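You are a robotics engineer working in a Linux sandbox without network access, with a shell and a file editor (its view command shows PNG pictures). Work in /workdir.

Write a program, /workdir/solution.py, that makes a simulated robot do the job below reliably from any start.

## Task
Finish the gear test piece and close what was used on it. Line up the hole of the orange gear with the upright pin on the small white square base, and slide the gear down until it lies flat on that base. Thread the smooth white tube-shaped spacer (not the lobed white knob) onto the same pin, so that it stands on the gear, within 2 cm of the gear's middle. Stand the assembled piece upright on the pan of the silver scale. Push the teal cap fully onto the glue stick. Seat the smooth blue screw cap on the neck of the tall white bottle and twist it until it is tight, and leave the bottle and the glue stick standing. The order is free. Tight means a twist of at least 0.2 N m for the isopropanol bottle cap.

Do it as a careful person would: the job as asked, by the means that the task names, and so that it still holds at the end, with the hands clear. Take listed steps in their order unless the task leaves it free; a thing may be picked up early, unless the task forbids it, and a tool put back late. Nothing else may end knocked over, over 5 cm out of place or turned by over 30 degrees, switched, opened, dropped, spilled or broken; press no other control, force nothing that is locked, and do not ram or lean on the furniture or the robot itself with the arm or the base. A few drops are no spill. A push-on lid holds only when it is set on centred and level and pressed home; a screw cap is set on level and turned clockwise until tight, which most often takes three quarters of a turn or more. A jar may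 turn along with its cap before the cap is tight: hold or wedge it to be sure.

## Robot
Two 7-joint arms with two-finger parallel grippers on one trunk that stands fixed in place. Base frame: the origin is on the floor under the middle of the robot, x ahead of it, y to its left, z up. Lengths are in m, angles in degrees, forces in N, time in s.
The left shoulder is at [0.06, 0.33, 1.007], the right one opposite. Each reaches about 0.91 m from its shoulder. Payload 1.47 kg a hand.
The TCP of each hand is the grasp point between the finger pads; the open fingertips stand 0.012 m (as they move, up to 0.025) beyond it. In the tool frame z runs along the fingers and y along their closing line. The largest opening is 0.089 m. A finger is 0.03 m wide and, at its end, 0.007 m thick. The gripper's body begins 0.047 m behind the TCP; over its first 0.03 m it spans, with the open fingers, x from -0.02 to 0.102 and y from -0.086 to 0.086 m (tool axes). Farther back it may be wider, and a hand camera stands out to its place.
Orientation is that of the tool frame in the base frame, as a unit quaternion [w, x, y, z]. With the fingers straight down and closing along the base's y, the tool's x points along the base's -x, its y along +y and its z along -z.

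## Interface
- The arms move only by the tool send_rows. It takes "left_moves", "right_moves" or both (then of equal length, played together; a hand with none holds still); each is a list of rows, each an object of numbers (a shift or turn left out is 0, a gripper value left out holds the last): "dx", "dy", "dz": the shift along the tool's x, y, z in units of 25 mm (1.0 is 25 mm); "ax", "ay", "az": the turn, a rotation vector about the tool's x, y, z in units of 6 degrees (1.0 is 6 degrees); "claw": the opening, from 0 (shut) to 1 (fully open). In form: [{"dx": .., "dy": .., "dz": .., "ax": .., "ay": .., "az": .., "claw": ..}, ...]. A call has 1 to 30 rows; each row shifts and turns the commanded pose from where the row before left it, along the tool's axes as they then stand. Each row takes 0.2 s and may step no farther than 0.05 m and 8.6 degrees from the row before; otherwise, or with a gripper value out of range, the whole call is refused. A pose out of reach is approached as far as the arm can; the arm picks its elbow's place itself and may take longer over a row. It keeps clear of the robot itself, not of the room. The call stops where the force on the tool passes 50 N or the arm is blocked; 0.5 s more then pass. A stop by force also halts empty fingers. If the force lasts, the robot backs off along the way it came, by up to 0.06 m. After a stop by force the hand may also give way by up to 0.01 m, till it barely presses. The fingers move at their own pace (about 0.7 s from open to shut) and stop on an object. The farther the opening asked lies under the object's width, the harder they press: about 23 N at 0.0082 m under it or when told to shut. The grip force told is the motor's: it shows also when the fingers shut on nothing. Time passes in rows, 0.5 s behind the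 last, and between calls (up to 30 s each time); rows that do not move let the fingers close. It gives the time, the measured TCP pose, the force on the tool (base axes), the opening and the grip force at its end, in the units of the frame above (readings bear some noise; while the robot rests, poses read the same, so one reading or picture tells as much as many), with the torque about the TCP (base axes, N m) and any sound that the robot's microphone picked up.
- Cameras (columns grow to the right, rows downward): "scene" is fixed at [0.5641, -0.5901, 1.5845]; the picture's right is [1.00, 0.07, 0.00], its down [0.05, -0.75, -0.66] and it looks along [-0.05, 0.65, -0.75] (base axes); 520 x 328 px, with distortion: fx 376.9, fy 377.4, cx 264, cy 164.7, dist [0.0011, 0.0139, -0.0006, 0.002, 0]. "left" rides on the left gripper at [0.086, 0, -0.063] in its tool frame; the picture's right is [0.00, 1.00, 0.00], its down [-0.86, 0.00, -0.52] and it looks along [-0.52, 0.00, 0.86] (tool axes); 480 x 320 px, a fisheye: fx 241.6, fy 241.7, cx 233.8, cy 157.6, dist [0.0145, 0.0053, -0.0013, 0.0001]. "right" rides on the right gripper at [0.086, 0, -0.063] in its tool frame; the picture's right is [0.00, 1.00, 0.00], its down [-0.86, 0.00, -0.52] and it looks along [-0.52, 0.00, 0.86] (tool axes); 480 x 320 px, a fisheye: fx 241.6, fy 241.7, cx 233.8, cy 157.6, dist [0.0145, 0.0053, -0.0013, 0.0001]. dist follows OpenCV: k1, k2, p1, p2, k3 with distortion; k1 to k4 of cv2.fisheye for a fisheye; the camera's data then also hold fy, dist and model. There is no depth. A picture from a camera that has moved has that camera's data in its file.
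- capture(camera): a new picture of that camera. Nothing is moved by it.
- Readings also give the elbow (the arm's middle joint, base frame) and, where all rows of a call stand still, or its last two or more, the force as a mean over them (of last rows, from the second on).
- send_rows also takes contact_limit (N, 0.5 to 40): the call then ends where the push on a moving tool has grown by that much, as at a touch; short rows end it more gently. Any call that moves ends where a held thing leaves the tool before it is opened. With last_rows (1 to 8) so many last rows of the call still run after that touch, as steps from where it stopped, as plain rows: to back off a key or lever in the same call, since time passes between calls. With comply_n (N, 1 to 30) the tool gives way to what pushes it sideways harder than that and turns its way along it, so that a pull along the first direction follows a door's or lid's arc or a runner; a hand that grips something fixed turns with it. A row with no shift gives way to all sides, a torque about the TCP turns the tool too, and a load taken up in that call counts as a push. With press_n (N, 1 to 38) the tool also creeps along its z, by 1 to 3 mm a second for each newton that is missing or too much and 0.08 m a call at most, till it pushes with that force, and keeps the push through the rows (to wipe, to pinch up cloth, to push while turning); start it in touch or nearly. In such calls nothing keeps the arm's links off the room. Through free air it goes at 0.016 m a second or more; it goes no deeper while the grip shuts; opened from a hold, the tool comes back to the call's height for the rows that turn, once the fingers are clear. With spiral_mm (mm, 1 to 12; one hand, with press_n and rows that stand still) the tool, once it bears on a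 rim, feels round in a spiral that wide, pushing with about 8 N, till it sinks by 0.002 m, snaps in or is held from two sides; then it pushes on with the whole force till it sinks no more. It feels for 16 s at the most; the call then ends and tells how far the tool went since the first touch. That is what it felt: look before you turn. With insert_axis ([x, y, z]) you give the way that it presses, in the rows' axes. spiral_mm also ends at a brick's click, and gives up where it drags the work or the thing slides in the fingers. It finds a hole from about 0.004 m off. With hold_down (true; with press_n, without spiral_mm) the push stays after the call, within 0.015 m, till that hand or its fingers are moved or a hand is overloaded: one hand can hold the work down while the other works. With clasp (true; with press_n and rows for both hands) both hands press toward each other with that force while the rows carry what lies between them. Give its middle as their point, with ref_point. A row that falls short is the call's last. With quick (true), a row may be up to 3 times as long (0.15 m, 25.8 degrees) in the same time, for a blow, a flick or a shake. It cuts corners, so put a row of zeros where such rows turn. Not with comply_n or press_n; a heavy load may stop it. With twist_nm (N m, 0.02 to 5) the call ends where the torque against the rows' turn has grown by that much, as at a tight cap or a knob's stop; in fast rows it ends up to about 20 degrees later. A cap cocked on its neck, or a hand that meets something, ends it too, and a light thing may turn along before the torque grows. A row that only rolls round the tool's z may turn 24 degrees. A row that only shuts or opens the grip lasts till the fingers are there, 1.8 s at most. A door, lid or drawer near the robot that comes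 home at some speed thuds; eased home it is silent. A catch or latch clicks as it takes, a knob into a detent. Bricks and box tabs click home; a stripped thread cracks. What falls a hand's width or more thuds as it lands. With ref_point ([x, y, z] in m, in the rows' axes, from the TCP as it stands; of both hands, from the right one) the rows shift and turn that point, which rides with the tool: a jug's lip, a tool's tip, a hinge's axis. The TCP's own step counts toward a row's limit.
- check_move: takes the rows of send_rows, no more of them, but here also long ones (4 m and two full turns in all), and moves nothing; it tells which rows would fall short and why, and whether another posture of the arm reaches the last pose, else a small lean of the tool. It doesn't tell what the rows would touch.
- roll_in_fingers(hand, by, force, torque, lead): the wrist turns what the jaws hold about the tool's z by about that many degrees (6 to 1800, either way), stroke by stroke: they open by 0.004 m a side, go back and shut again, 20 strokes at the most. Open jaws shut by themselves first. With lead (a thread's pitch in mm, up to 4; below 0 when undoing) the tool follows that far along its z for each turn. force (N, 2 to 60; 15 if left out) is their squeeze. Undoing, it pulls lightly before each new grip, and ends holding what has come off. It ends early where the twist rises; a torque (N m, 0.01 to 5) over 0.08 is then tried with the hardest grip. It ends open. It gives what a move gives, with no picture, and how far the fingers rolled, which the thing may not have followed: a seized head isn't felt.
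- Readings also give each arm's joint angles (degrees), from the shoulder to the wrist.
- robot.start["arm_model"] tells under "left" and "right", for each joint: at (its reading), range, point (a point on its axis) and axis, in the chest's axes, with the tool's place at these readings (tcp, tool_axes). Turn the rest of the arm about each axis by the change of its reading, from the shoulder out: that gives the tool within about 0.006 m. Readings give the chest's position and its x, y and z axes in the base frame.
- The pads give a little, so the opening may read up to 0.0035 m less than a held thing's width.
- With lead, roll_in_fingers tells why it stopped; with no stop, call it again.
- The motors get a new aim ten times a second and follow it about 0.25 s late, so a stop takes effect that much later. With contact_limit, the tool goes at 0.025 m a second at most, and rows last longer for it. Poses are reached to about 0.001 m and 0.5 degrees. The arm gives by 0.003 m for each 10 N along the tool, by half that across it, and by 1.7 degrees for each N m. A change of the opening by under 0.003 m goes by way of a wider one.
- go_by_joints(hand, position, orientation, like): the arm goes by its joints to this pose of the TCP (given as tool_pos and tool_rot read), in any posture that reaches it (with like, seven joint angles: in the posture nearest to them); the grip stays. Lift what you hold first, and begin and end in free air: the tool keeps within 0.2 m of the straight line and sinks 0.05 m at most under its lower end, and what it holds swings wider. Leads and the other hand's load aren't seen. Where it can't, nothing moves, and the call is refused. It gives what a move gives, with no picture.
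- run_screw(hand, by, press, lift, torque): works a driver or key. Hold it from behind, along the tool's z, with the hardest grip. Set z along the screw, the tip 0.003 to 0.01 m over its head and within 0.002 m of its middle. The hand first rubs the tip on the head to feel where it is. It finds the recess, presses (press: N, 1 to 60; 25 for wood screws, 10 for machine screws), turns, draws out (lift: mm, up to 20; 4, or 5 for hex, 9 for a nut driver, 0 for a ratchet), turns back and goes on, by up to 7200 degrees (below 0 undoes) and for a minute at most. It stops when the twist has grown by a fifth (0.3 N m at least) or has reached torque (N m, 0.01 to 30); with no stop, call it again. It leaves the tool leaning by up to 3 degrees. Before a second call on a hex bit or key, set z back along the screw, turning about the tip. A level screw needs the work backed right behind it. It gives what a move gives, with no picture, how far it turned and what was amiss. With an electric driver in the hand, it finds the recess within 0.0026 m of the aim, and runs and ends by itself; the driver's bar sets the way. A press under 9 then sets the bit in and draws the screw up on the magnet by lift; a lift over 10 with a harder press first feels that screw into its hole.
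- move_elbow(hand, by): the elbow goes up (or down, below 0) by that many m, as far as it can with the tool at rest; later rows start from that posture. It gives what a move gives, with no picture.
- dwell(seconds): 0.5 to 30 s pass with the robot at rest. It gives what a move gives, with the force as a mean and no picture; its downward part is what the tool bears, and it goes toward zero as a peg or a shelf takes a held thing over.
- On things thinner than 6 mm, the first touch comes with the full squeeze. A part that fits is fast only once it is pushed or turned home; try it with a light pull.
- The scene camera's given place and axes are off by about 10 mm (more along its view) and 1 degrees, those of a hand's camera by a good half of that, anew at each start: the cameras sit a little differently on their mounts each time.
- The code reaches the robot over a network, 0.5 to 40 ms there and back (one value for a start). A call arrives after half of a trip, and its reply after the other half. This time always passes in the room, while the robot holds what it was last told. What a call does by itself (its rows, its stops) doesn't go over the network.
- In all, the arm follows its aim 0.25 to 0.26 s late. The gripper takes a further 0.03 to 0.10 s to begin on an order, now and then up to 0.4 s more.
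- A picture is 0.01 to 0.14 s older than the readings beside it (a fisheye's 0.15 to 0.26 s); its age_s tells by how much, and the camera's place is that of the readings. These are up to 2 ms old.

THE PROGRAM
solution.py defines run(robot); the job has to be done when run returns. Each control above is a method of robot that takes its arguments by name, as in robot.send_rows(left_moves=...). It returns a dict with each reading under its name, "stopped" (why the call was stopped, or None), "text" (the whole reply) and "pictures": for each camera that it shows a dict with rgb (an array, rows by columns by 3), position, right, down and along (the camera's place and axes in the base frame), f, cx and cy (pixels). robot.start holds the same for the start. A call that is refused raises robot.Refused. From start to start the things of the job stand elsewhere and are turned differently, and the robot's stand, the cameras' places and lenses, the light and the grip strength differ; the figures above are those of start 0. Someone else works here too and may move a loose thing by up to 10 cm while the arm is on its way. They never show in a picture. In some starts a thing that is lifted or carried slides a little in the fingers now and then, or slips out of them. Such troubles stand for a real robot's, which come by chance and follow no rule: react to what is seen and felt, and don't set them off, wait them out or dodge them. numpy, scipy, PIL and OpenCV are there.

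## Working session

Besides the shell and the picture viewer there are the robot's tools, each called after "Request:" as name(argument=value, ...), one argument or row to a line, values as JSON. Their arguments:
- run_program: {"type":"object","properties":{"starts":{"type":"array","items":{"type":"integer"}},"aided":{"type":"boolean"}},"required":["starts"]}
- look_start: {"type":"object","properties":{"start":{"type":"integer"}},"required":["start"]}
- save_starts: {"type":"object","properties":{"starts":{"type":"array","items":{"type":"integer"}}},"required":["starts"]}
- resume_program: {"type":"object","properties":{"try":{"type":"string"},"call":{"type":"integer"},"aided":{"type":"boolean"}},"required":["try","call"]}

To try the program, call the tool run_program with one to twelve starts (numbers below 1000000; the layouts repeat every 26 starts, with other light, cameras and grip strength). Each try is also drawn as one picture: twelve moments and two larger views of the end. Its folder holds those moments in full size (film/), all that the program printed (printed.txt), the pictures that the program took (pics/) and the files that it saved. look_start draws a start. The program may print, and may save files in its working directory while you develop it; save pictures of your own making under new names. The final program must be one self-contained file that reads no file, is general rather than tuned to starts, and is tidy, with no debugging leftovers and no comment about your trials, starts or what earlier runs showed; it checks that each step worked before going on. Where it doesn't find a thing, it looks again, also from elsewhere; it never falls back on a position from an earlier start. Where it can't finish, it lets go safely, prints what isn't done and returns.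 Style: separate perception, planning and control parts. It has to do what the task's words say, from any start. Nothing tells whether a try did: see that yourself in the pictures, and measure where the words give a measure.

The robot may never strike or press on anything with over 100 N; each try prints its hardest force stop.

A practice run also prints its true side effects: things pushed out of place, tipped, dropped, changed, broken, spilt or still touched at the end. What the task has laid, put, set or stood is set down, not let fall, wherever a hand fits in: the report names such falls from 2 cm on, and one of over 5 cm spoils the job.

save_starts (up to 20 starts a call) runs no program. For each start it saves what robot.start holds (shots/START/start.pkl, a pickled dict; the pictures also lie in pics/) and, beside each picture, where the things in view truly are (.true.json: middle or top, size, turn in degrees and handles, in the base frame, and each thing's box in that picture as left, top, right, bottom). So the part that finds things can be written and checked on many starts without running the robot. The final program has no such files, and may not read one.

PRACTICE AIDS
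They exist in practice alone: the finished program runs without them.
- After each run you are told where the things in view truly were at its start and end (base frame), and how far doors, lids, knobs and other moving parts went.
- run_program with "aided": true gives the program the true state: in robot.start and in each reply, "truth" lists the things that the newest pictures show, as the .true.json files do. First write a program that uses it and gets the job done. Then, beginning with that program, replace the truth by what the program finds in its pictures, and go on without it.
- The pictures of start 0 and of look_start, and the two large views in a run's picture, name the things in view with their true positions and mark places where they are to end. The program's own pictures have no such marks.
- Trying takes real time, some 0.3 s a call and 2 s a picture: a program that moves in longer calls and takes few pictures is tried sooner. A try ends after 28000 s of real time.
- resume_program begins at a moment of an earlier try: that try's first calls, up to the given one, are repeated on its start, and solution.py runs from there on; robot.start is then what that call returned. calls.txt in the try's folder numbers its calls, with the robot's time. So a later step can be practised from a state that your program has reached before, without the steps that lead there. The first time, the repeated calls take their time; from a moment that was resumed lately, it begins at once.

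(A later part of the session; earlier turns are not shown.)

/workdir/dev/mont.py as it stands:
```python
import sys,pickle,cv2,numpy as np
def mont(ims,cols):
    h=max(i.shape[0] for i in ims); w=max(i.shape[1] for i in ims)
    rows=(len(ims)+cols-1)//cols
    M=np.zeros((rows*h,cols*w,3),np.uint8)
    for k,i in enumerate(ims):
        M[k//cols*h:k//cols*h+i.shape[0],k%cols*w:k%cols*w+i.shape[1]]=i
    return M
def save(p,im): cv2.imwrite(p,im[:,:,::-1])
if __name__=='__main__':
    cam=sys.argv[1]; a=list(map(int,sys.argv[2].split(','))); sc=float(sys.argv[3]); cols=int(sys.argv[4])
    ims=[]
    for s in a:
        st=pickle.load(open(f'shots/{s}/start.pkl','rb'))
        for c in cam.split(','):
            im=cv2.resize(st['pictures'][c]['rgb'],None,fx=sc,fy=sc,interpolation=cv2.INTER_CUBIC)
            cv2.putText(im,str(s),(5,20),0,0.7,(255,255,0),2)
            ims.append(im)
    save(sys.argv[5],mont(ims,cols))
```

View /workdir/view/a.png

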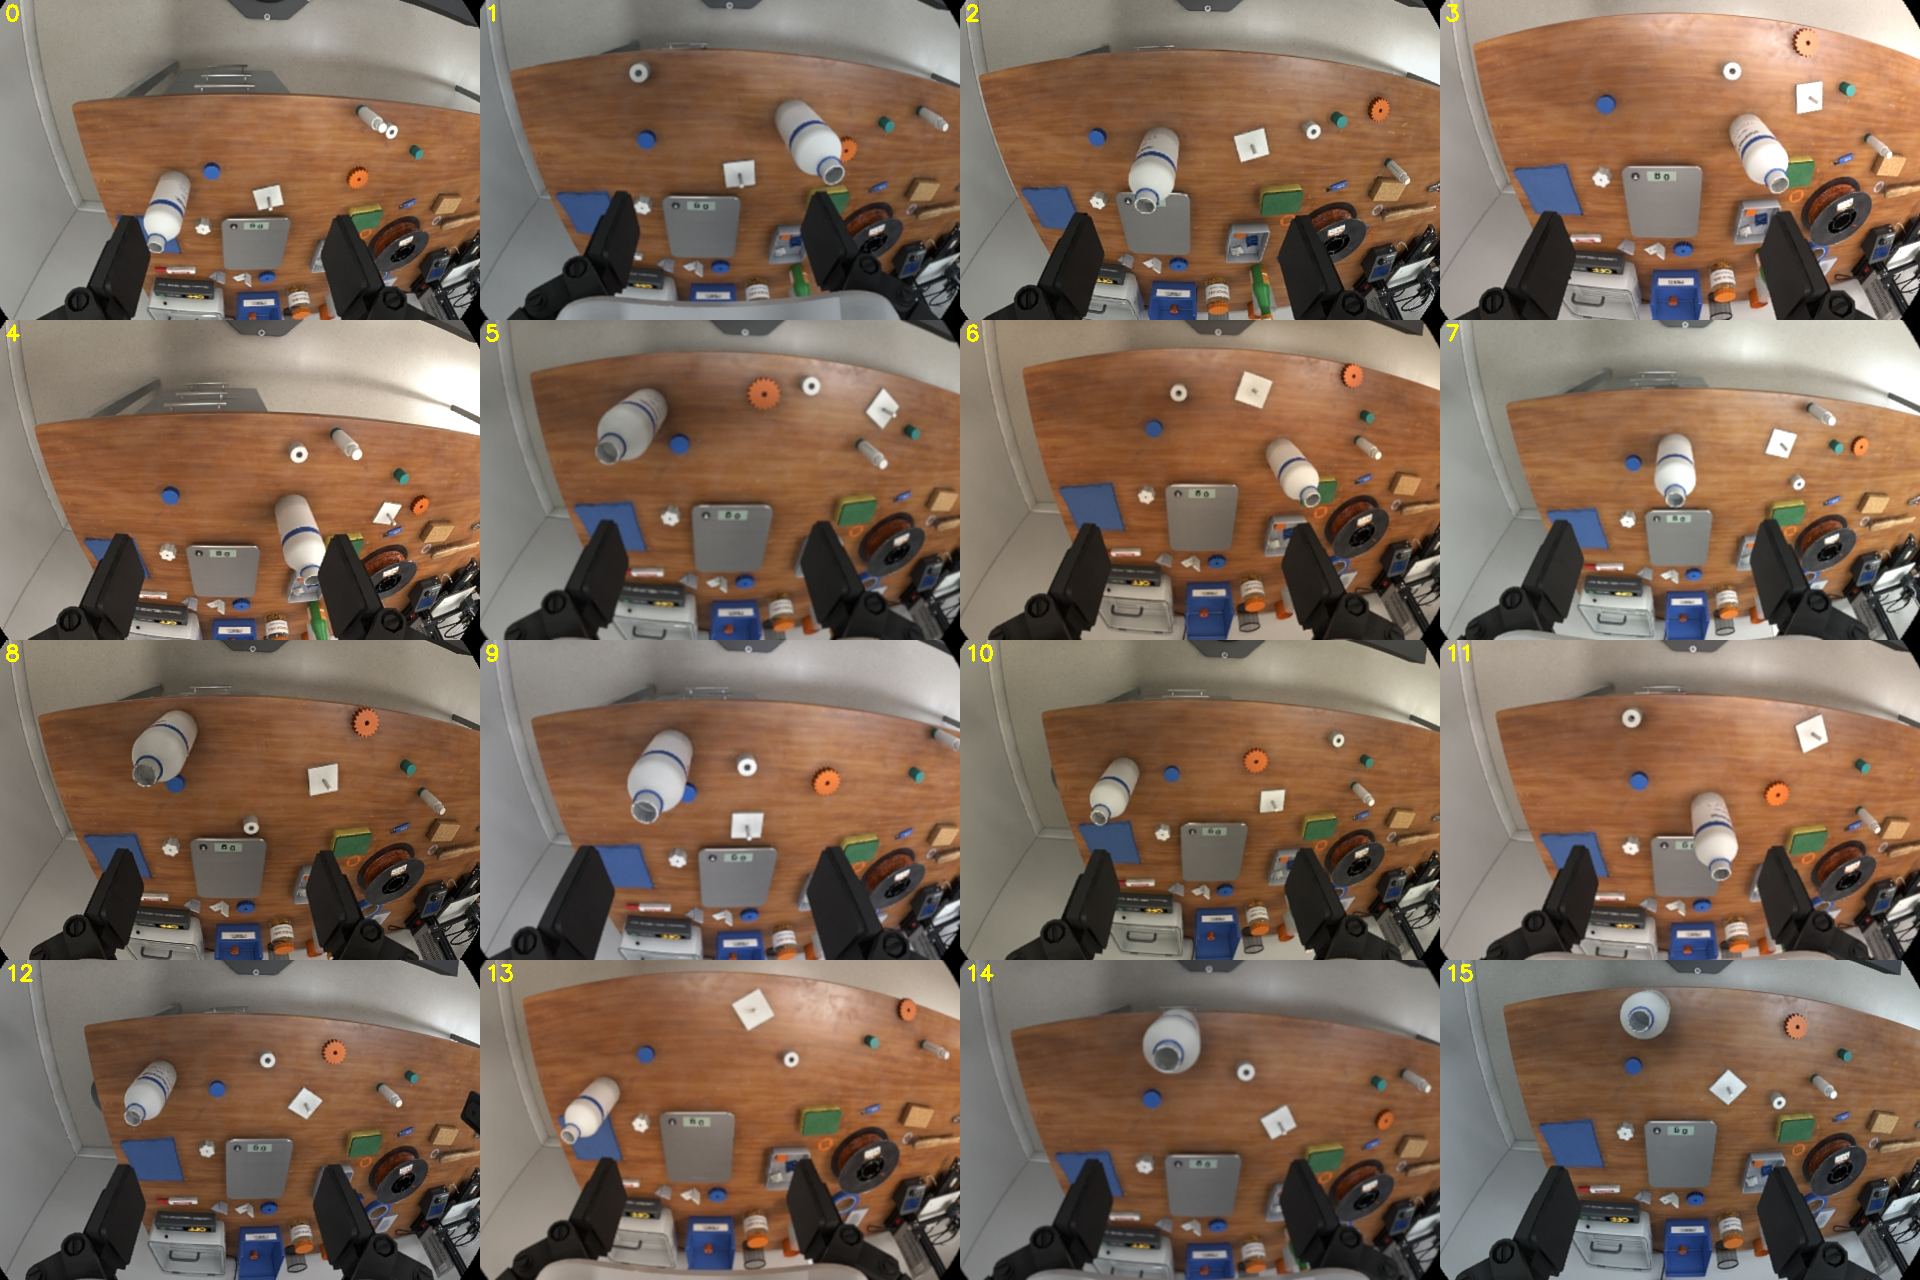

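View /workdir/view/b.png

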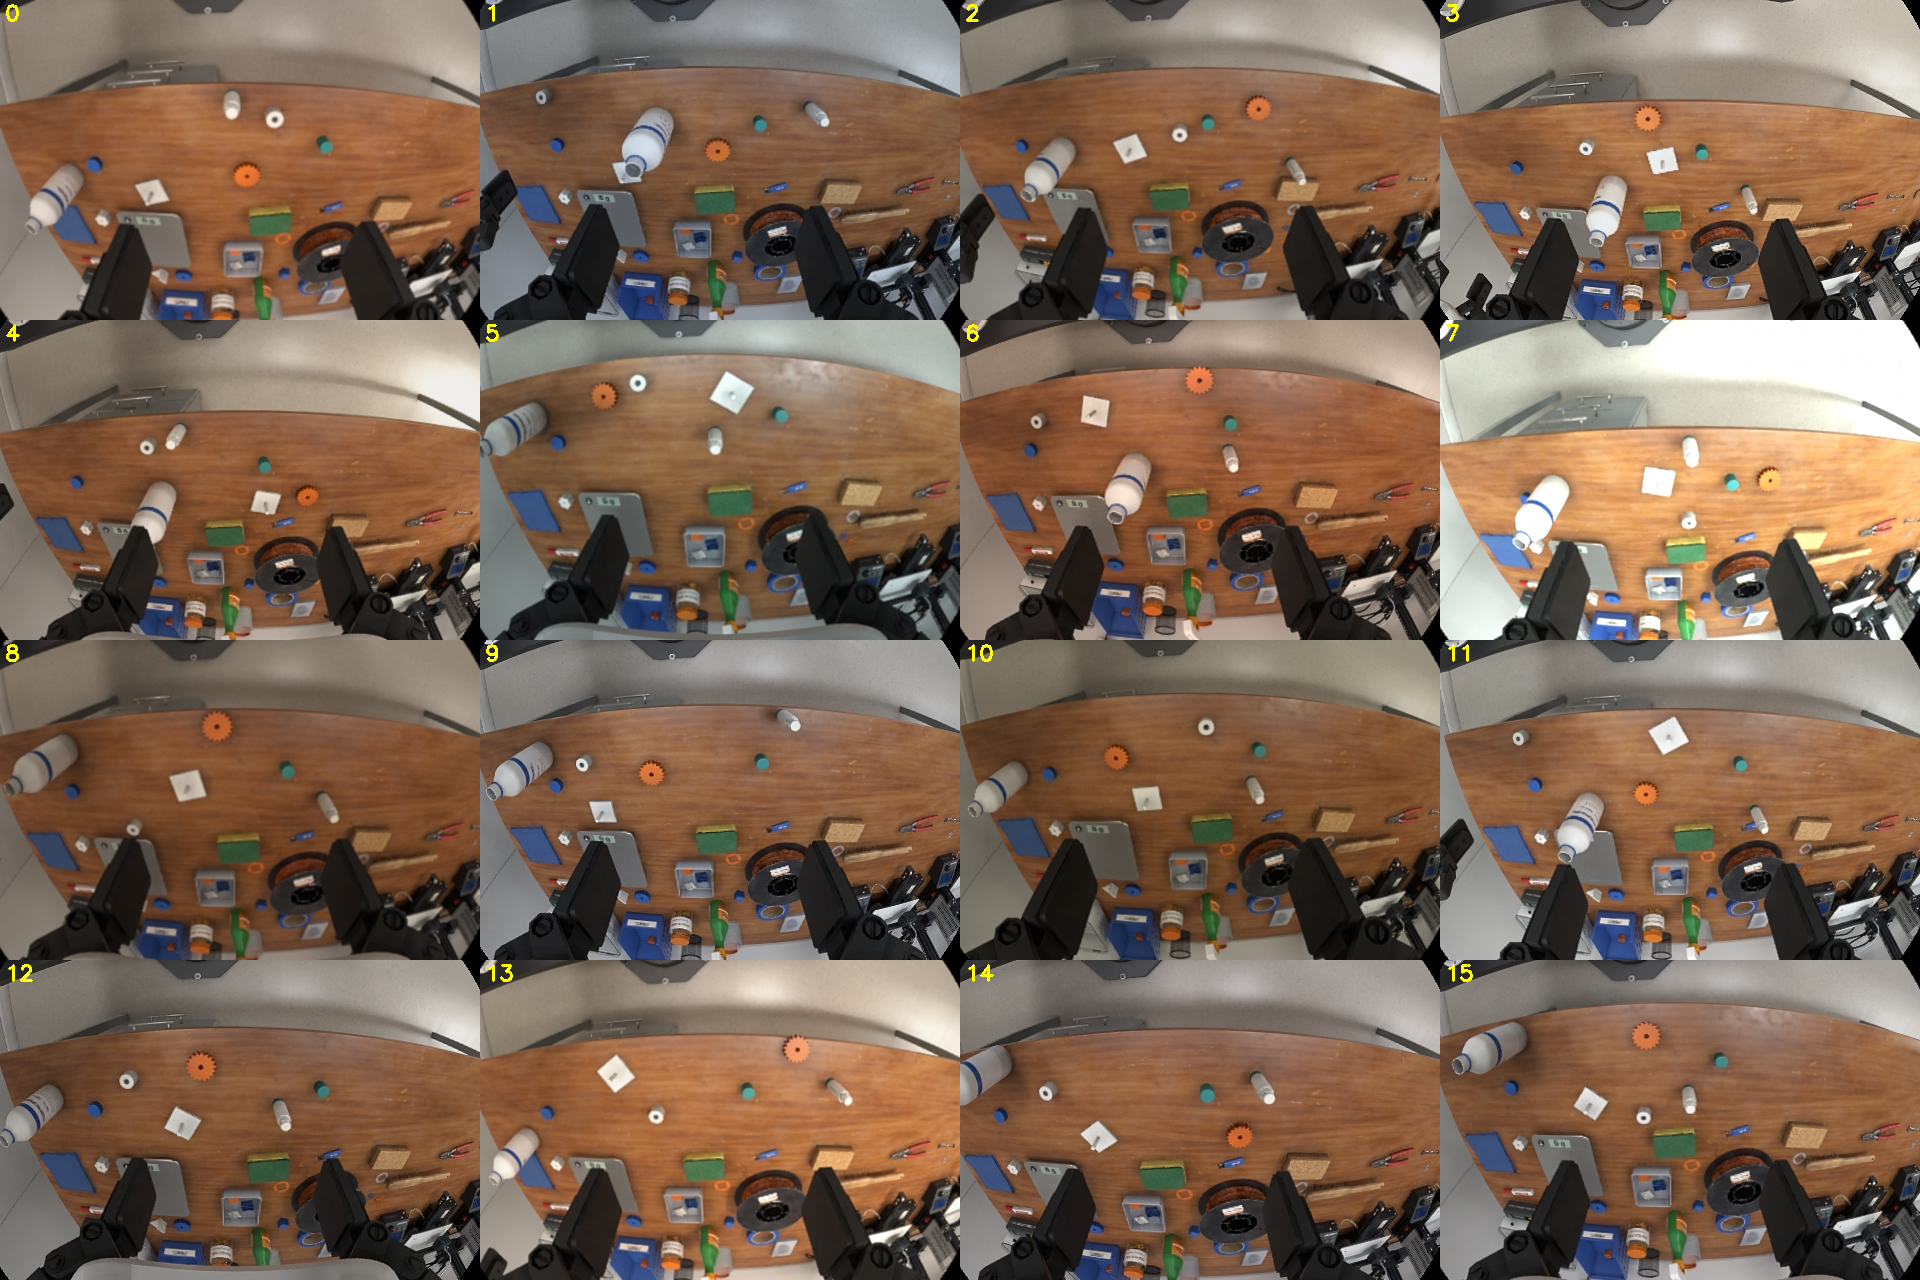

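```bash
cd /workdir; cat > dev/base.py <<'E'
import numpy as np, pickle, time, os
from scipy.spatial.transform import Rotation as Rot
np.set_printoptions(precision=4,suppress=True,linewidth=200)
def qR(q): return Rot.from_quat([q[1],q[2],q[3],q[0]]).as_matrix()
def down(yaw,tilt=0):
    return Rot.from_euler('z',yaw,degrees=True).as_matrix()@np.diag([-1.,1,-1])@Rot.from_euler('y',tilt,degrees=True).as_matrix()
class Rb:
    def __init__(s,robot):
        s.r=robot; s.last=robot.start; s.log=[]; s.cmd={h:s.pose(h) for h in('left','right')}
        s.yaw={'left':0,'right':0}
    def pose(s,h): return np.array(s.last[h+'_tool_pos']),qR(s.last[h+'_tool_rot'])
    def call(s,name,show=False,**k):
        t=time.time(); r=getattr(s.r,name)(**k)
        if 'left_tool_pos' in r: s.last=r
        s.log.append((name,k,r))
        if show: print('---',name,{a:b for a,b in k.items() if 'moves' not in a},'%.2fs'%(time.time()-t),list(r.get('pictures',{})),'\n',r['text'])
        return r
    def rows(s,h,p,R,step=.03,turn=8,claw=None,frm=None):
        p0,R0=frm or s.cmd[h]
        rv=Rot.from_matrix(R0.T@R).as_rotvec()
        n=max(1,int(np.ceil(max(np.linalg.norm(p-p0)/step,np.degrees(np.linalg.norm(rv))/turn))))
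        out=[];Rk=R0
        for i in range(n):
            d=Rk.T@(p-p0)/n/.025; a=np.degrees(rv)/n/6
            row=dict(dx=d[0],dy=d[1],dz=d[2],ax=a[0],ay=a[1],az=a[2])
            row={k:float(v) for k,v in row.items()}
            if claw is not None: row['claw']=claw
            out.append(row); Rk=Rk@Rot.from_rotvec(rv/n).as_matrix()
        return out
    def move(s,h,p,R,step=.03,turn=8,claw=None,show=False,**k):
        p=np.array(p,float); rows=s.rows(h,p,R,step,turn,claw)
        for i in range(0,len(rows),30):
            r=s.call('send_rows',show=show,**{h+'_moves':rows[i:i+30]},**k)
            if r['stopped']: break
        s.cmd[h]=(p,R) if not r['stopped'] else s.pose(h)
        q,Q=s.pose(h)
        print(h,'t',r['clock'],'to',p,'err mm',(q-p)*1e3,'deg',np.degrees(Rot.from_matrix(Q@R.T).as_rotvec()),'F',r[h+'_force'],'w',r[h+'_width'],r['stopped'],r[h+'_joint angles'])
        return r
    def claw(s,h,c,show=False):
        r=s.call('send_rows',show=show,**{h+'_moves':[dict(claw=c)]})
        print(h,'claw',c,'w',r[h+'_width'],'ff',r[h+'_finger_force'],'F',r[h+'_force'],r['stopped'])
        return r
    def cap(s,c,show=False):
        r=s.call('capture',show=show,camera=c)
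        if c!='scene':
            p,R=s.pose(c); pic=r['pictures'][c]
            print('  cam in tool',R.T@(pic['position']-p),R.T@pic['along'],R.T@pic['right'],pic['age_s'])
        return r
    def save(s): pickle.dump((s.r.start,s.log),open('log.pkl','wb'))
def truth(r):
    t=r['truth']
    return {x['name']:x for x in (t if isinstance(t,list) else t['things'])}
E
cat > dev/e1.py <<'E'
def run(robot):
    b=Rb(robot)
    print(os.getcwd(), [k for k in robot.start])
    try:
        print(robot.start['truth'])
        T=truth(robot.start)
        P=lambda n:np.array(T[n]['centre'])
        b.cap('left',show=True)
        b.move('right',[.36,-.25,1.15],down(0),show=True)
        b.cap('right')
        b.call('dwell',show=True,seconds=1)
        b.cap('right')
        b.cap('right')
        g=P('printed gear')
        b.move('left',[g[0],g[1],.92],down(0)); b.cap('left')
        b.move('left',[g[0],g[1],.84],down(0)); b.cap('left')
        b.move('left',[g[0]+.06,g[1],.84],down(0)); b.cap('left')
        b.move('left',[g[0],g[1],.92],down(0))
        b.move('left',[g[0],g[1],.92],down(90)); b.cap('left')
        b.move('left',[g[0],g[1],.92],down(179)); b.cap('left')
        for n,z in [('printed spacer',.89),('glue stick',.90),('glue stick cap',.84),('printed test axle',.85)]:
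            g=P(n)
            p=b.cmd['left'][0]
            b.move('left',[p[0],p[1],.92],down(179))
            b.move('left',[g[0],g[1],.92],down(179))
            b.move('left',[g[0],g[1],z],down(179)); b.cap('left')
        b.move('left',[g[0],g[1],.95],down(179))
        b.move('left',[.45,.3,1.1],down(179))
        g=P('isopropanol bottle')
        b.move('right',[g[0],g[1],1.05],down(0));b.cap('right')
        b.move('right',[g[0],g[1],.99],down(0));b.cap('right')
        b.claw('right',.5,show=True);b.cap('right')
        b.claw('right',0);b.cap('right')
        b.claw('right',1)
        r=b.call('check_move',show=True,right_moves=b.rows('right',np.array([.85,-.1,.99]),down(0),step=.05))
        print({k:v for k,v in r.items() if k!='text'})
        b.cap('scene')
    finally: b.save()
E
cat dev/base.py dev/e1.py > solution.py
```

```text
(no output)
```

Request:
run_program(
  starts=[0],
  aided=true,
)

```text
start 0: the program ran to its end; ended at 46 s after 46 calls; force stops 0; side effects: none; picture: runs/004_start0/film.png
truly, at the start (base frame, m): printed gear middle [0.572, 0.132, 0.768], turned 91.0 degrees; test axle foot top [0.624, -0.076, 0.767], turned -74.0 degrees; printed spacer middle [0.447, 0.176, 0.772], turned 162.0 degrees; printed test axle middle [0.624, -0.076, 0.782], turned -74.0 degrees; kitchen scale pan top [0.808, -0.1, 0.778], turned -90.0 degrees; glue stick middle [0.413, 0.102, 0.803], turned 135.0 degrees; isopropanol bottle middle [0.587, -0.285, 0.851], turned 164.0 degrees; glue stick cap middle [0.5, 0.28, 0.774], turned -90.0 degrees; isopropanol bottle cap middle [0.55, -0.2, 0.768], turned -90.0 degrees
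truly, at the end (base frame, m): printed gear middle [0.572, 0.132, 0.768], turned 91.0 degrees; test axle foot top [0.624, -0.076, 0.767], turned -74.0 degrees; printed spacer middle [0.447, 0.176, 0.772], turned 162.0 degrees; printed test axle middle [0.624, -0.076, 0.782], turned -74.0 degrees; kitchen scale pan top [0.808, -0.1, 0.778], turned -90.0 degrees; glue stick middle [0.413, 0.102, 0.803], turned 135.0 degrees; isopropanol bottle middle [0.587, -0.285, 0.851], turned 164.0 degrees; isopropanol bottle cap middle [0.55, -0.2, 0.768], turned -90.0 degrees; printed knob middle [0.71, -0.23, 0.772], turned 12.0 degrees; kitchen scale tare button middle [0.704, -0.155, 0.779], slid to -0.0 (shut 0.0, open 0.002); cleaning cloth middle [0.765, -0.385, 0.763], its own corners [[0.684, -0.314, 0.761], [0.683, -0.32, 0.763], [0.687, -0.319, 0.764], [0.691, -0.316, 0.766]], 27% lying open; glue stick cap middle [0.5, 0.28, 0.774], turned -90.0 degrees; kitchen scale middle [0.79, -0.1, 0.769], turned -90.0 degrees; usb stick middle [0.675, 0.34, 0.764], turned -70.0 degrees; marker pen middle [0.924, -0.332, 0.769], turned 96.0 degrees; marker pen cap middle [0.93, -0.386, 0.769], turned 96.0 degrees
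truly, parts that move: kitchen scale tare button slides from 0 (shut) to 2 (open) mm: -0 at the start, -0 to -0 on the way, -0 at the end
 reaches the last pose from here)', 'truth': [{'name': 'printed gear', 'centre': [0.572, 0.132, 0.768], 'size': [0.053, 0.05, 0.016], 'yaw': 91.0, 'tilt': 0, 'foot_top_z': [0.76, 0.776]}, {'name': 'test axle foot', 'top': [0.624, -0.076, 0.767], 'size': [0.06, 0.06], 'yaw': -74.0}, {'name': 'printed spacer', 'centre': [0.447, 0.176, 0.772], 'size': [0.03, 0.029, 0.025], 'yaw': 162.0, 'tilt': 0, 'foot_top_z': [0.76, 0.785]}, {'name': 'printed test axle', 'centre': [0.624, -0.076, 0.782], 'size': [0.06, 0.06, 0.045], 'yaw': -74.0, 'tilt': 0, 'foot_top_z': [0.76, 0.805]}, {'name': 'kitchen scale pan', 'top': [0.808, -0.1, 0.778], 'size': [0.146, 0.14], 'yaw': -90.0}, {'name': 'glue stick', 'centre': [0.413, 0.102, 0.803], 'size': [0.025, 0.025, 0.087], 'yaw': 135.0, 'tilt': 0, 'foot_top_z': [0.76, 0.847]}, {'name': 'isopropanol bottle', 'centre': [0.587, -0.285, 0.851], 'size': [0.07, 0.07, 0.183], 'yaw': 164.0, 'tilt': 0, 'foot_top_z': [0.76, 0.943]}, {'name': 'isopropanol bottle cap', 'centre': [0.55, -0.2, 0.768], 'size': [0.034, 0.034, 0.016], 'yaw': -90.0, 'tilt': 0, 'foot_top_z': [0.76, 0.776]}, {'name': 'printed knob', 'centre': [0.71, -0.23, 0.772], 'size': [0.038, 0.033, 0.025], 'yaw': 12.0, 'tilt': 0, 'foot_top_z': [0.76, 0.785]}, {'name': 'kitchen scale tare button', 'centre': [0.704, -0.155, 0.779], 'handles': [[0.704, -0.155, 0.781]], 'moves': 'slides', 'axis': [0.0, 0.0, -1.0], 'now': -0.0, 'shut_open': [0.0, 0.002]}, {'name': 'cleaning cloth', 'centre': [0.765, -0.385, 0.763], 'corners': [[0.846, -0.456, 0.762], [0.834, -0.307, 0.761], [0.684, -0.314, 0.761], [0.697, -0.464, 0.761]], 'top_z': 0.775, 'own_corners': [[0.684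, -0.314, 0.761], [0.683, -0.32, 0.763], [0.687, -0.319, 0.764], [0.691, -0.316, 0.766]], 'lies_open': 0.27}, {'name': 'glue stick cap', 'centre': [0.5, 0.28, 0.774], 'size': [0.025, 0.025, 0.028], 'yaw': -90.0, 'tilt': 0, 'foot_top_z': [0.76, 0.788]}, {'name': 'kitchen scale', 'centre': [0.79, -0.1, 0.769], 'size': [0.17, 0.22, 0.018], 'yaw': -90.0, 'tilt': 0, 'foot_top_z': [0.76, 0.778]}, {'name': 'usb stick', 'centre': [0.675, 0.34, 0.764], 'size': [0.058, 0.018, 0.009], 'yaw': -70.0, 'tilt': 0, 'foot_top_z': [0.76, 0.769]}, {'name': 'marker pen', 'centre': [0.924, -0.332, 0.769], 'size': [0.018, 0.018, 0.116], 'yaw': 96.0, 'tilt': 90, 'foot_top_z': [0.76, 0.778]}, {'name': 'marker pen cap', 'centre': [0.93, -0.386, 0.769], 'size': [0.017, 0.017, 0.04], 'yaw': 96.0, 'tilt': 90, 'foot_top_z': [0.76, 0.777]}], 'pictures': {}}
```

```bash
cd /workdir/runs/004_start0; ls . pics film; cut -c1-400 printed.txt; head -20 calls.txt
```

```text
.:
calls.txt
film
film.png
log.pkl
pics
printed.txt
solution.py

film:
00_0s.png
01_5s.png
02_12s.png
03_12s.png
04_17s.png
05_24s.png
06_29s.png
07_36s.png
08_43s.png
09_43s.png
10_46s.png
11_46s.png

pics:
000_left.json
000_left.png
000_right.json
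000_right.png
000_scene.json
000_scene.png
001_left.json
001_left.png
003_right.json
003_right.png
005_right.json
005_right.png
006_right.json
006_right.png
009_left.json
009_left.png
011_left.json
011_left.png
013_left.json
013_left.png
017_left.json
017_left.png
019_left.json
019_left.png
024_left.json
024_left.png
028_left.json
028_left.png
033_left.json
033_left.png
038_left.json
038_left.png
043_right.json
043_right.png
045_right.json
045_right.png
048_right.json
048_right.png
050_right.json
050_right.png
053_scene.json
053_scene.png
/workdir/runs/004_start0 ['stopped', 'text', 'clock', 'left_tool_pos', 'left_tool_rot', 'left_force', 'left_wrist_torque', 'left_width', 'left_finger_force', 'left_joint angles', 'left_elbow', 'right_tool_pos', 'right_tool_rot', 'right_force', 'right_wrist_torque', 'right_width', 'right_finger_force', 'right_joint angles', 'right_elbow', 'chest position', 'chest axes', 'truth', 'pictures', 'arm_mo
[{'name': 'printed gear', 'centre': [0.572, 0.132, 0.768], 'size': [0.053, 0.05, 0.016], 'yaw': 91.0, 'tilt': 0, 'foot_top_z': [0.76, 0.776]}, {'name': 'test axle foot', 'top': [0.624, -0.076, 0.767], 'size': [0.06, 0.06], 'yaw': -74.0}, {'name': 'printed spacer', 'centre': [0.447, 0.176, 0.772], 'size': [0.03, 0.029, 0.025], 'yaw': 162.0, 'tilt': 0, 'foot_top_z': [0.76, 0.785]}, {'name': 'printed
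--- capture {'camera': 'left'} 1.47s ['left'] 
 taken
  cam in tool [ 0.0854 -0.0005 -0.0623] [-0.5171 -0.0011  0.8559] [0.0001 1.     0.0013] 0.235
--- send_rows {} 1.08s [] 
 clock: 1.4
left_tool_pos: [0.3759, 0.1099, 1.1179]
left_tool_rot: [0.0, 0.0, 1.0, 0.0]
left_force: [0.3, 0.3, 0.5]
left_wrist_torque: [0.01, 0.01, 0.01]
left_width: 0.0887
left_finger_force: 0.3
left_joint angles: [52.2, -17.9, -14.0, 109.8, -4.3, 87.6, -141.0]
left_elbow: [0.0417, 0.3703, 1.302]
right_tool_pos: [0.3592, -0.2513, 1.148]
right_tool_rot: [0.0, 0.0, 1.0, 0.001]
right_force: [-0.8, 0.8, -1.2]
right_wrist_torque: [-0.02, 0.01, 0.0]
right_width: 0.0888
right_finger_force: 0.1
right_joint angles: [56.9, -35.5, -26.5, 114.2, -15.0, 97.9, -147.3]
right_elbow: [0.0074, -0.4525, 1.2746]
right joints allow a turn about the tool's z of: [360.0, -90.0]
chest position: [0.0002, 0.0001, 1.0069]
chest axes: [[1.0, 0.0, 0.0], [0.0, 1.0, -0.0001], [0.0, 0.0001, 1.0]]
right t 1.4 to [ 0.36 -0.25  1.15] err mm [-0.8 -1.3 -2. ] deg [0.1146 0.     0.    ] F [-0.8, 0.8, -1.2] w 0.0888 None [56.9, -35.5, -26.5, 114.2, -15.0, 97.9, -147.3]
  cam in tool [ 0.0857  0.0004 -0.0637] [-0.5169 -0.0011  0.8561] [-0.0002  1.      0.0011] 0.209
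--- dwell {'seconds': 1} 1.42s [] 
 clock: 2.9
left_tool_pos: [0.3759, 0.1098, 1.1179]
left_tool_rot: [0.0, 0.0, 1.0, 0.0]
left_force: [-0.8, 1.2, -0.2]
left_mean force: [0.27, -0.02, -0.06]
left_wrist_torque: [0.02, 0.01, 0.0]
left_width: 0.0887
left_finger_force: 0.1
left_joint angles: [52.2, -17.9, -14.0, 109.8, -4.3, 87.6, -141.0]
left_elbow: [0.0472, 0.3709, 1.3022]
right_tool_pos: [0.3593, -0.2509, 1.1481]
right_tool_rot: [0.0, 0.0, 1.0, 0.0]
right_force: [0.9, -0.2, -0.2]
right_mean force: [-0.02, -0.25, 0.14]
right_wrist_torque: [0.0, -0.01, 0.02]
right_width: 0.0888
right_finger_force: 0.0
right_joint angles: [57.0, -35.3, -26.4, 114.1, -15.1, 98.0, -147.2]
right_elbow: [0.0074, -0.4525, 1.2746]
chest position: [0.0002, 0.0, 1.0069]
chest axes: [[1.0, 0.0, 0.0], [0.0, 1.0, 0.0], [0.0, 0.0, 1.0]]
  cam in tool [ 0.0858  0.0006 -0.0636] [-0.5169 -0.0012  0.856 ] [0.0001 1.     0.0014] 0.192
  cam in tool [ 0.0858  0.0006 -0.0636] [-0.5169 -0.0012  0.856 ] [0.0001 1.     0.0014] 0.222
left t 5.5 to [0.572 0.132 0.92 ] err mm [ 0.  -0.5 -0.7] deg [0.     0.1146 0.    ] F [0.7, 0.0, 0.7] w 0.0887 None [40.7, 18.7, -22.1, 102.5, 8.0, 60.4, -164.3]
  cam in tool [ 0.0855 -0.0002 -0.0624] [-0.5178 -0.0011  0.8556] [-0.      1.      0.0013] 0.249
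left t 6.6 to [0.572 0.132 0.84 ] err mm [ 0.1  0.7 -1. ] deg [0.     0.1146 0.    ] F [0.7, 0.2, 0.2] w 0.0887 None [40.6, 25.2, -21.7, 107.6, 11.9, 49.5, -167.0]
  cam in tool [ 0.0853 -0.0005 -0.0628] [-0.5174 -0.0004  0.8558] [0.0006 1.     0.0007] 0.233
left t 7.6 to [0.632 0.132 0.84 ] err mm [ 1.4 -1.8  0.4] deg [ 0.      0.1146 -0.1146] F [0.0, 0.3, 0.1] w 0.0887 None [34.8, 35.5, -19.6, 91.0, 13.6, 56.0, -169.1]
  cam in tool [ 0.0851 -0.0007 -0.0626] [-0.5174 -0.0002  0.8558] [0.0014 1.     0.001 ] 0.249
left t 9.1 to [0.572 0.132 0.92 ] err mm [ 0.1  0.  -0.8] deg [ 0.     -0.1146  0.    ] F [-0.9, -0.5, 1.0] w 0.0887 None [41.7, 18.7, -23.2, 102.7, 8.4, 60.2, -164.6]
left t 12.0 to [0.572 0.132 0.92 ] err mm [-0.4 -0.3 -0.5] deg [-0.081 -0.081  0.   ] F [0.6, -0.6, -0.5] w 0.0887 None [51.8, 20.5, -34.9, 102.6, 13.4, 60.9, -77.9]
  cam in tool [ 0.0868 -0.0009 -0.0625] [-0.5157  0.001   0.8568] [ 0.001   1.     -0.0006] 0.236
left t 15.0 to [0.572 0.132 0.92 ] err mm [-0.2  0.1 -0.3] deg [-0.1166 -0.2282  0.1979] F [0.4, -1.5, -0.1] w 0.0887 None [64.6, 25.1, -50.7, 102.3, 21.8, 62.7, 5.6]
  cam in tool [ 0.0871  0.0003 -0.0628] [-0.5173  0.002   0.8557] [ 0.0007  1.     -0.0019] 0.23
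left t 15.7 to [0.572 0.132 0.92 ] err mm [-0.2  0.  -0.1] deg [-0.2312 -0.2272 -0.0313] F [-0.5, -1.1, -0.3] w 0.0887 None [64.6, 25.1, -50.7, 102.3, 21.8, 62.7, 5.4]
left t 17.4 to [0.447 0.176 0.92 ] err mm [-0.1 -1.1  0. ] deg [-0.2322 -0.3417 -0.0313] F [-0.2, 0.0, -0.1] w 0.0887 None [79.6, -12.6, -55.8, 132.6, -12.6, 54.9, 30.8]
left t 18.3 to [0.447 0.176 0.89 ] err mm [0.2 0.4 0.3] deg [ 0.      0.     -0.0313] F [-0.1, -0.6, 0.1] w 0.0887 None [80.3, -7.9, -57.9, 135.0, -8.7, 49.6, 27.4]
  cam in tool [ 0.0873  0.0003 -0.0624] [-0.5175  0.0026  0.8557] [ 0.002   1.     -0.0018] 0.237
left t 19.2 to [0.447 0.176 0.92 ] err mm [ 0.8 -0.6 -0.5] deg [-0.1156 -0.1136 -0.0313] F [-0.4, 1.1, -0.4] w 0.0887 None [78.6, -11.8, -55.0, 132.4, -11.7, 54.9, 30.0]
left t 20.4 to [0.413 0.102 0.92 ] err mm [ 0.6 -1.8 -1.5] deg [-0.001  -0.1146  0.0833] F [0.1, 0.5, 1.4] w 0.0887 None [82.0, -8.5, -47.7, 131.6, -7.8, 54.4, 38.3]
left t 21.1 to [0.413 0.102 0.9  ] err mm [ 0.6 -2.   0. ] deg [0.     0.     0.0833] F [0.1, -0.1, -0.7] w 0.0887 None [81.9, -6.2, -48.2, 133.2, -5.8, 51.1, 36.6]
  cam in tool [ 0.0873  0.0006 -0.0624] [-0.5176  0.002   0.8556] [ 0.0002  1.     -0.0021] 0.251
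left t 21.8 to [0.413 0.102 0.92 ] err mm [-0.4 -2.3 -0.9] deg [-0.1156 -0.1136 -0.0313] F [-0.1, -1.1, 0.6] w 0.0887 None [85.0, -9.5, -50.5, 131.7, -8.9, 54.5, 39.1]
left t 23.8 to [0.5  0.28 0.92] err mm [ 0.3 -1.5  0.9] deg [-0.1146  0.001  -0.0313] F [0.1, 0.2, -0.5] w 0.0887 None [76.4, -5.3, -68.7, 127.0, -5.9, 55.1, 10.2]
left t 24.9 to [0.5  0.28 0.84] err mm [0.9 0.2 0.4] deg [0.001  0.1146 0.0833] F [-0.2, 0.3, -0.5] w 0.0887 None [70.7, 14.4, -65.0, 131.9, 19.2, 43.6, -8.7]
  cam in tool [ 0.0871  0.0005 -0.0623] [-0.5165  0.0015  0.8562] [ 0.0001  1.     -0.0016] 0.241
left t 26.0 to [0.5  0.28 0.92] err mm [ 1.6 -0.1  1.3] deg [-0.1166 -0.2282 -0.0313] F [-0.2, -0.2, 0.1] w 0.0887 None [80.0, -6.3, -72.2, 126.9, -7.2, 55.1, 11.0]
left t 29.3 to [ 0.624 -0.076  0.92 ] err mm [ 1.2 -1.6 -1.4] deg [0.     0.     0.0833] F [0.6, -1.2, -0.3] w 0.0887 None [49.7, 60.7, -40.6, 39.3, 34.6, 87.7, 24.4]
left t 30.6 to [ 0.624 -0.076  0.85 ] err mm [-0.1  0.2 -0.5] deg [-0.1146  0.001  -0.0313] F [1.4, -0.2, 0.0] w 0.0887 None [55.2, 61.5, -42.9, 52.7, 38.0, 77.1, 20.5]
  cam in tool [ 0.0869  0.0001 -0.0625] [-0.5168  0.0012  0.8561] [ 0.0018  1.     -0.0003] 0.232
left t 31.9 to [ 0.624 -0.076  0.95 ] err mm [-0.1 -0.9  0.1] deg [-0.1156 -0.1136 -0.0313] F [0.7, 0.1, -0.2] w 0.0887 None [45.7, 62.6, -40.3, 28.6, 35.1, 94.5, 26.6]
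left t 36.2 to [0.45 0.3  1.1 ] err mm [ 1.7 -0.2  0. ] deg [-0.1146  0.001  -0.0313] F [0.7, -0.2, 0.2] w 0.0887 None [74.2, -31.7, -51.4, 110.6, -24.2, 90.3, 26.2]
right t 39.5 to [ 0.587 -0.285  1.05 ] err mm [1.5 0.5 0.7] deg [0. 0. 0.] F [-0.6, 1.7, 0.6] w 0.0888 None [6.5, 10.2, -1.8, 90.7, 0.3, 79.1, -175.3]
  cam in tool [ 0.0858  0.0002 -0.0637] [-0.5176 -0.0006  0.8556] [0.0006 1.     0.0011] 0.216
right t 40.8 to [ 0.587 -0.285  0.99 ] err mm [-1.2  0.   1.3] deg [0. 0. 0.] F [-0.1, -0.7, 0.3] w 0.0888 None [6.2, 10.3, -1.5, 100.3, 0.3, 69.5, -175.3]
  cam in tool [ 0.0861  0.0004 -0.0638] [-0.5166 -0.0008  0.8563] [0.0005 1.     0.0012] 0.216
--- send_rows {} 1.43s [] 
 clock: 43.1
left_tool_pos: [0.4516, 0.2999, 1.0999]
left_tool_rot: [0.001, 1.0, -0.009, 0.0]
left_force: [0.0, 0.5, 0.5]
left_mean force: [0.11, 0.02, 0.14]
left_wrist_torque: [0.03, 0.02, 0.0]
left_width: 0.0887
left_finger_force: 0.1
left_joint angles: [74.1, -31.7, -51.4, 110.6, -24.2, 90.3, 26.2]
left_elbow: [0.0655, 0.4624, 1.2732]
right_tool_pos: [0.5867, -0.2849, 0.9901]
right_tool_rot: [-0.001, 0.0, 1.0, 0.0]
right_force: [0.7, -0.4, -0.2]
right_mean force: [-0.12, -0.14, 0.01]
right_wrist_torque: [-0.03, 0.0, 0.0]
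right_width: 0.0439
right_finger_force: 0.0
right_joint angles: [6.2, 10.5, -1.5, 100.2, 0.3, 69.4, -175.3]
right_elbow: [0.1667, -0.3202, 1.2855]
right joints allow a turn about the tool's z of: [350.0, 0.0]
chest position: [0.0001, 0.0, 1.0069]
chest axes: [[1.0, 0.0, 0.0001], [0.0, 1.0, 0.0], [-0.0001, 0.0, 1.0]]
right claw 0.5 w 0.0439 ff 0.0 F [0.7, -0.4, -0.2] None
  cam in tool [ 0.086   0.0002 -0.0635] [-0.5179 -0.0007  0.8555] [0.0005 1.     0.0012] 0.216
right claw 0 w 0.0002 ff 18.6 F [-0.1, 0.8, -0.5] None
  cam in tool [ 0.086   0.0003 -0.0637] [-0.517  -0.0009  0.8559] [0.0003 1.     0.0012] 0.199
right claw 1 w 0.0889 ff 0.0 F [0.6, 0.0, 0.8] None
--- check_move {} 0.28s [] 
 right hand would fall short: row 4, 5, 6, 7 (row 4: the arm is stretched; short by 0.012 m and 0.0 degrees; no clear posture reaches the last pose from here)
{'stopped': None, 'right hand would fall short': 'row 4, 5, 6, 7 (row 4: the arm is stretched; short by 0.012 m and 0.0 degrees; no clear posture reaches the last pose from here)', 'truth': [{'name': 'printed gear', 'centre': [0.572, 0.132, 0.768], 'size': [0.053, 0.05, 0.016], 'yaw': 91.0, 'tilt': 0, 'foot_top_z': [0.76, 0.776]}, {'name': 'test axle foot', 'top': [0.624, -0.076, 0.767], 'size': [
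1 0.0 s capture
2 1.4 s send_rows
3 1.4 s capture
4 2.9 s dwell
5 2.9 s capture
6 3.0 s capture
7 5.5 s send_rows
8 5.5 s capture
9 6.6 s send_rows
10 6.7 s capture
11 7.6 s send_rows
12 7.6 s capture
13 9.1 s send_rows
14 12.0 s send_rows
15 12.0 s capture
16 15.0 s send_rows
17 15.0 s capture
18 15.7 s send_rows
19 17.4 s send_rows
20 18.3 s send_rows
```

```bash
cd /workdir; cat > dev/mp.py <<'E'
import sys,cv2,glob,os
sys.path.insert(0,'/workdir/dev')
from mont import *
out,sc,cols=sys.argv[1],float(sys.argv[2]),int(sys.argv[3])
ims=[]
for f in sys.argv[4:]:
    im=cv2.resize(cv2.imread(f)[:,:,::-1],None,fx=sc,fy=sc,interpolation=cv2.INTER_CUBIC).copy()
    cv2.putText(im,os.path.basename(f)[:-4],(5,20),0,0.6,(255,255,0),2); ims.append(im)
save(out,mont(ims,cols))
E
P=runs/004_start0/pics; python3 dev/mp.py view/a.png 2 2 $P/{009,011,013,019,024,028}_left.png; python3 dev/mp.py view/b.png 2 2 $P/{033,038}_left.png $P/{043,045,048,050}_right.png
```

```text
(no output)
```

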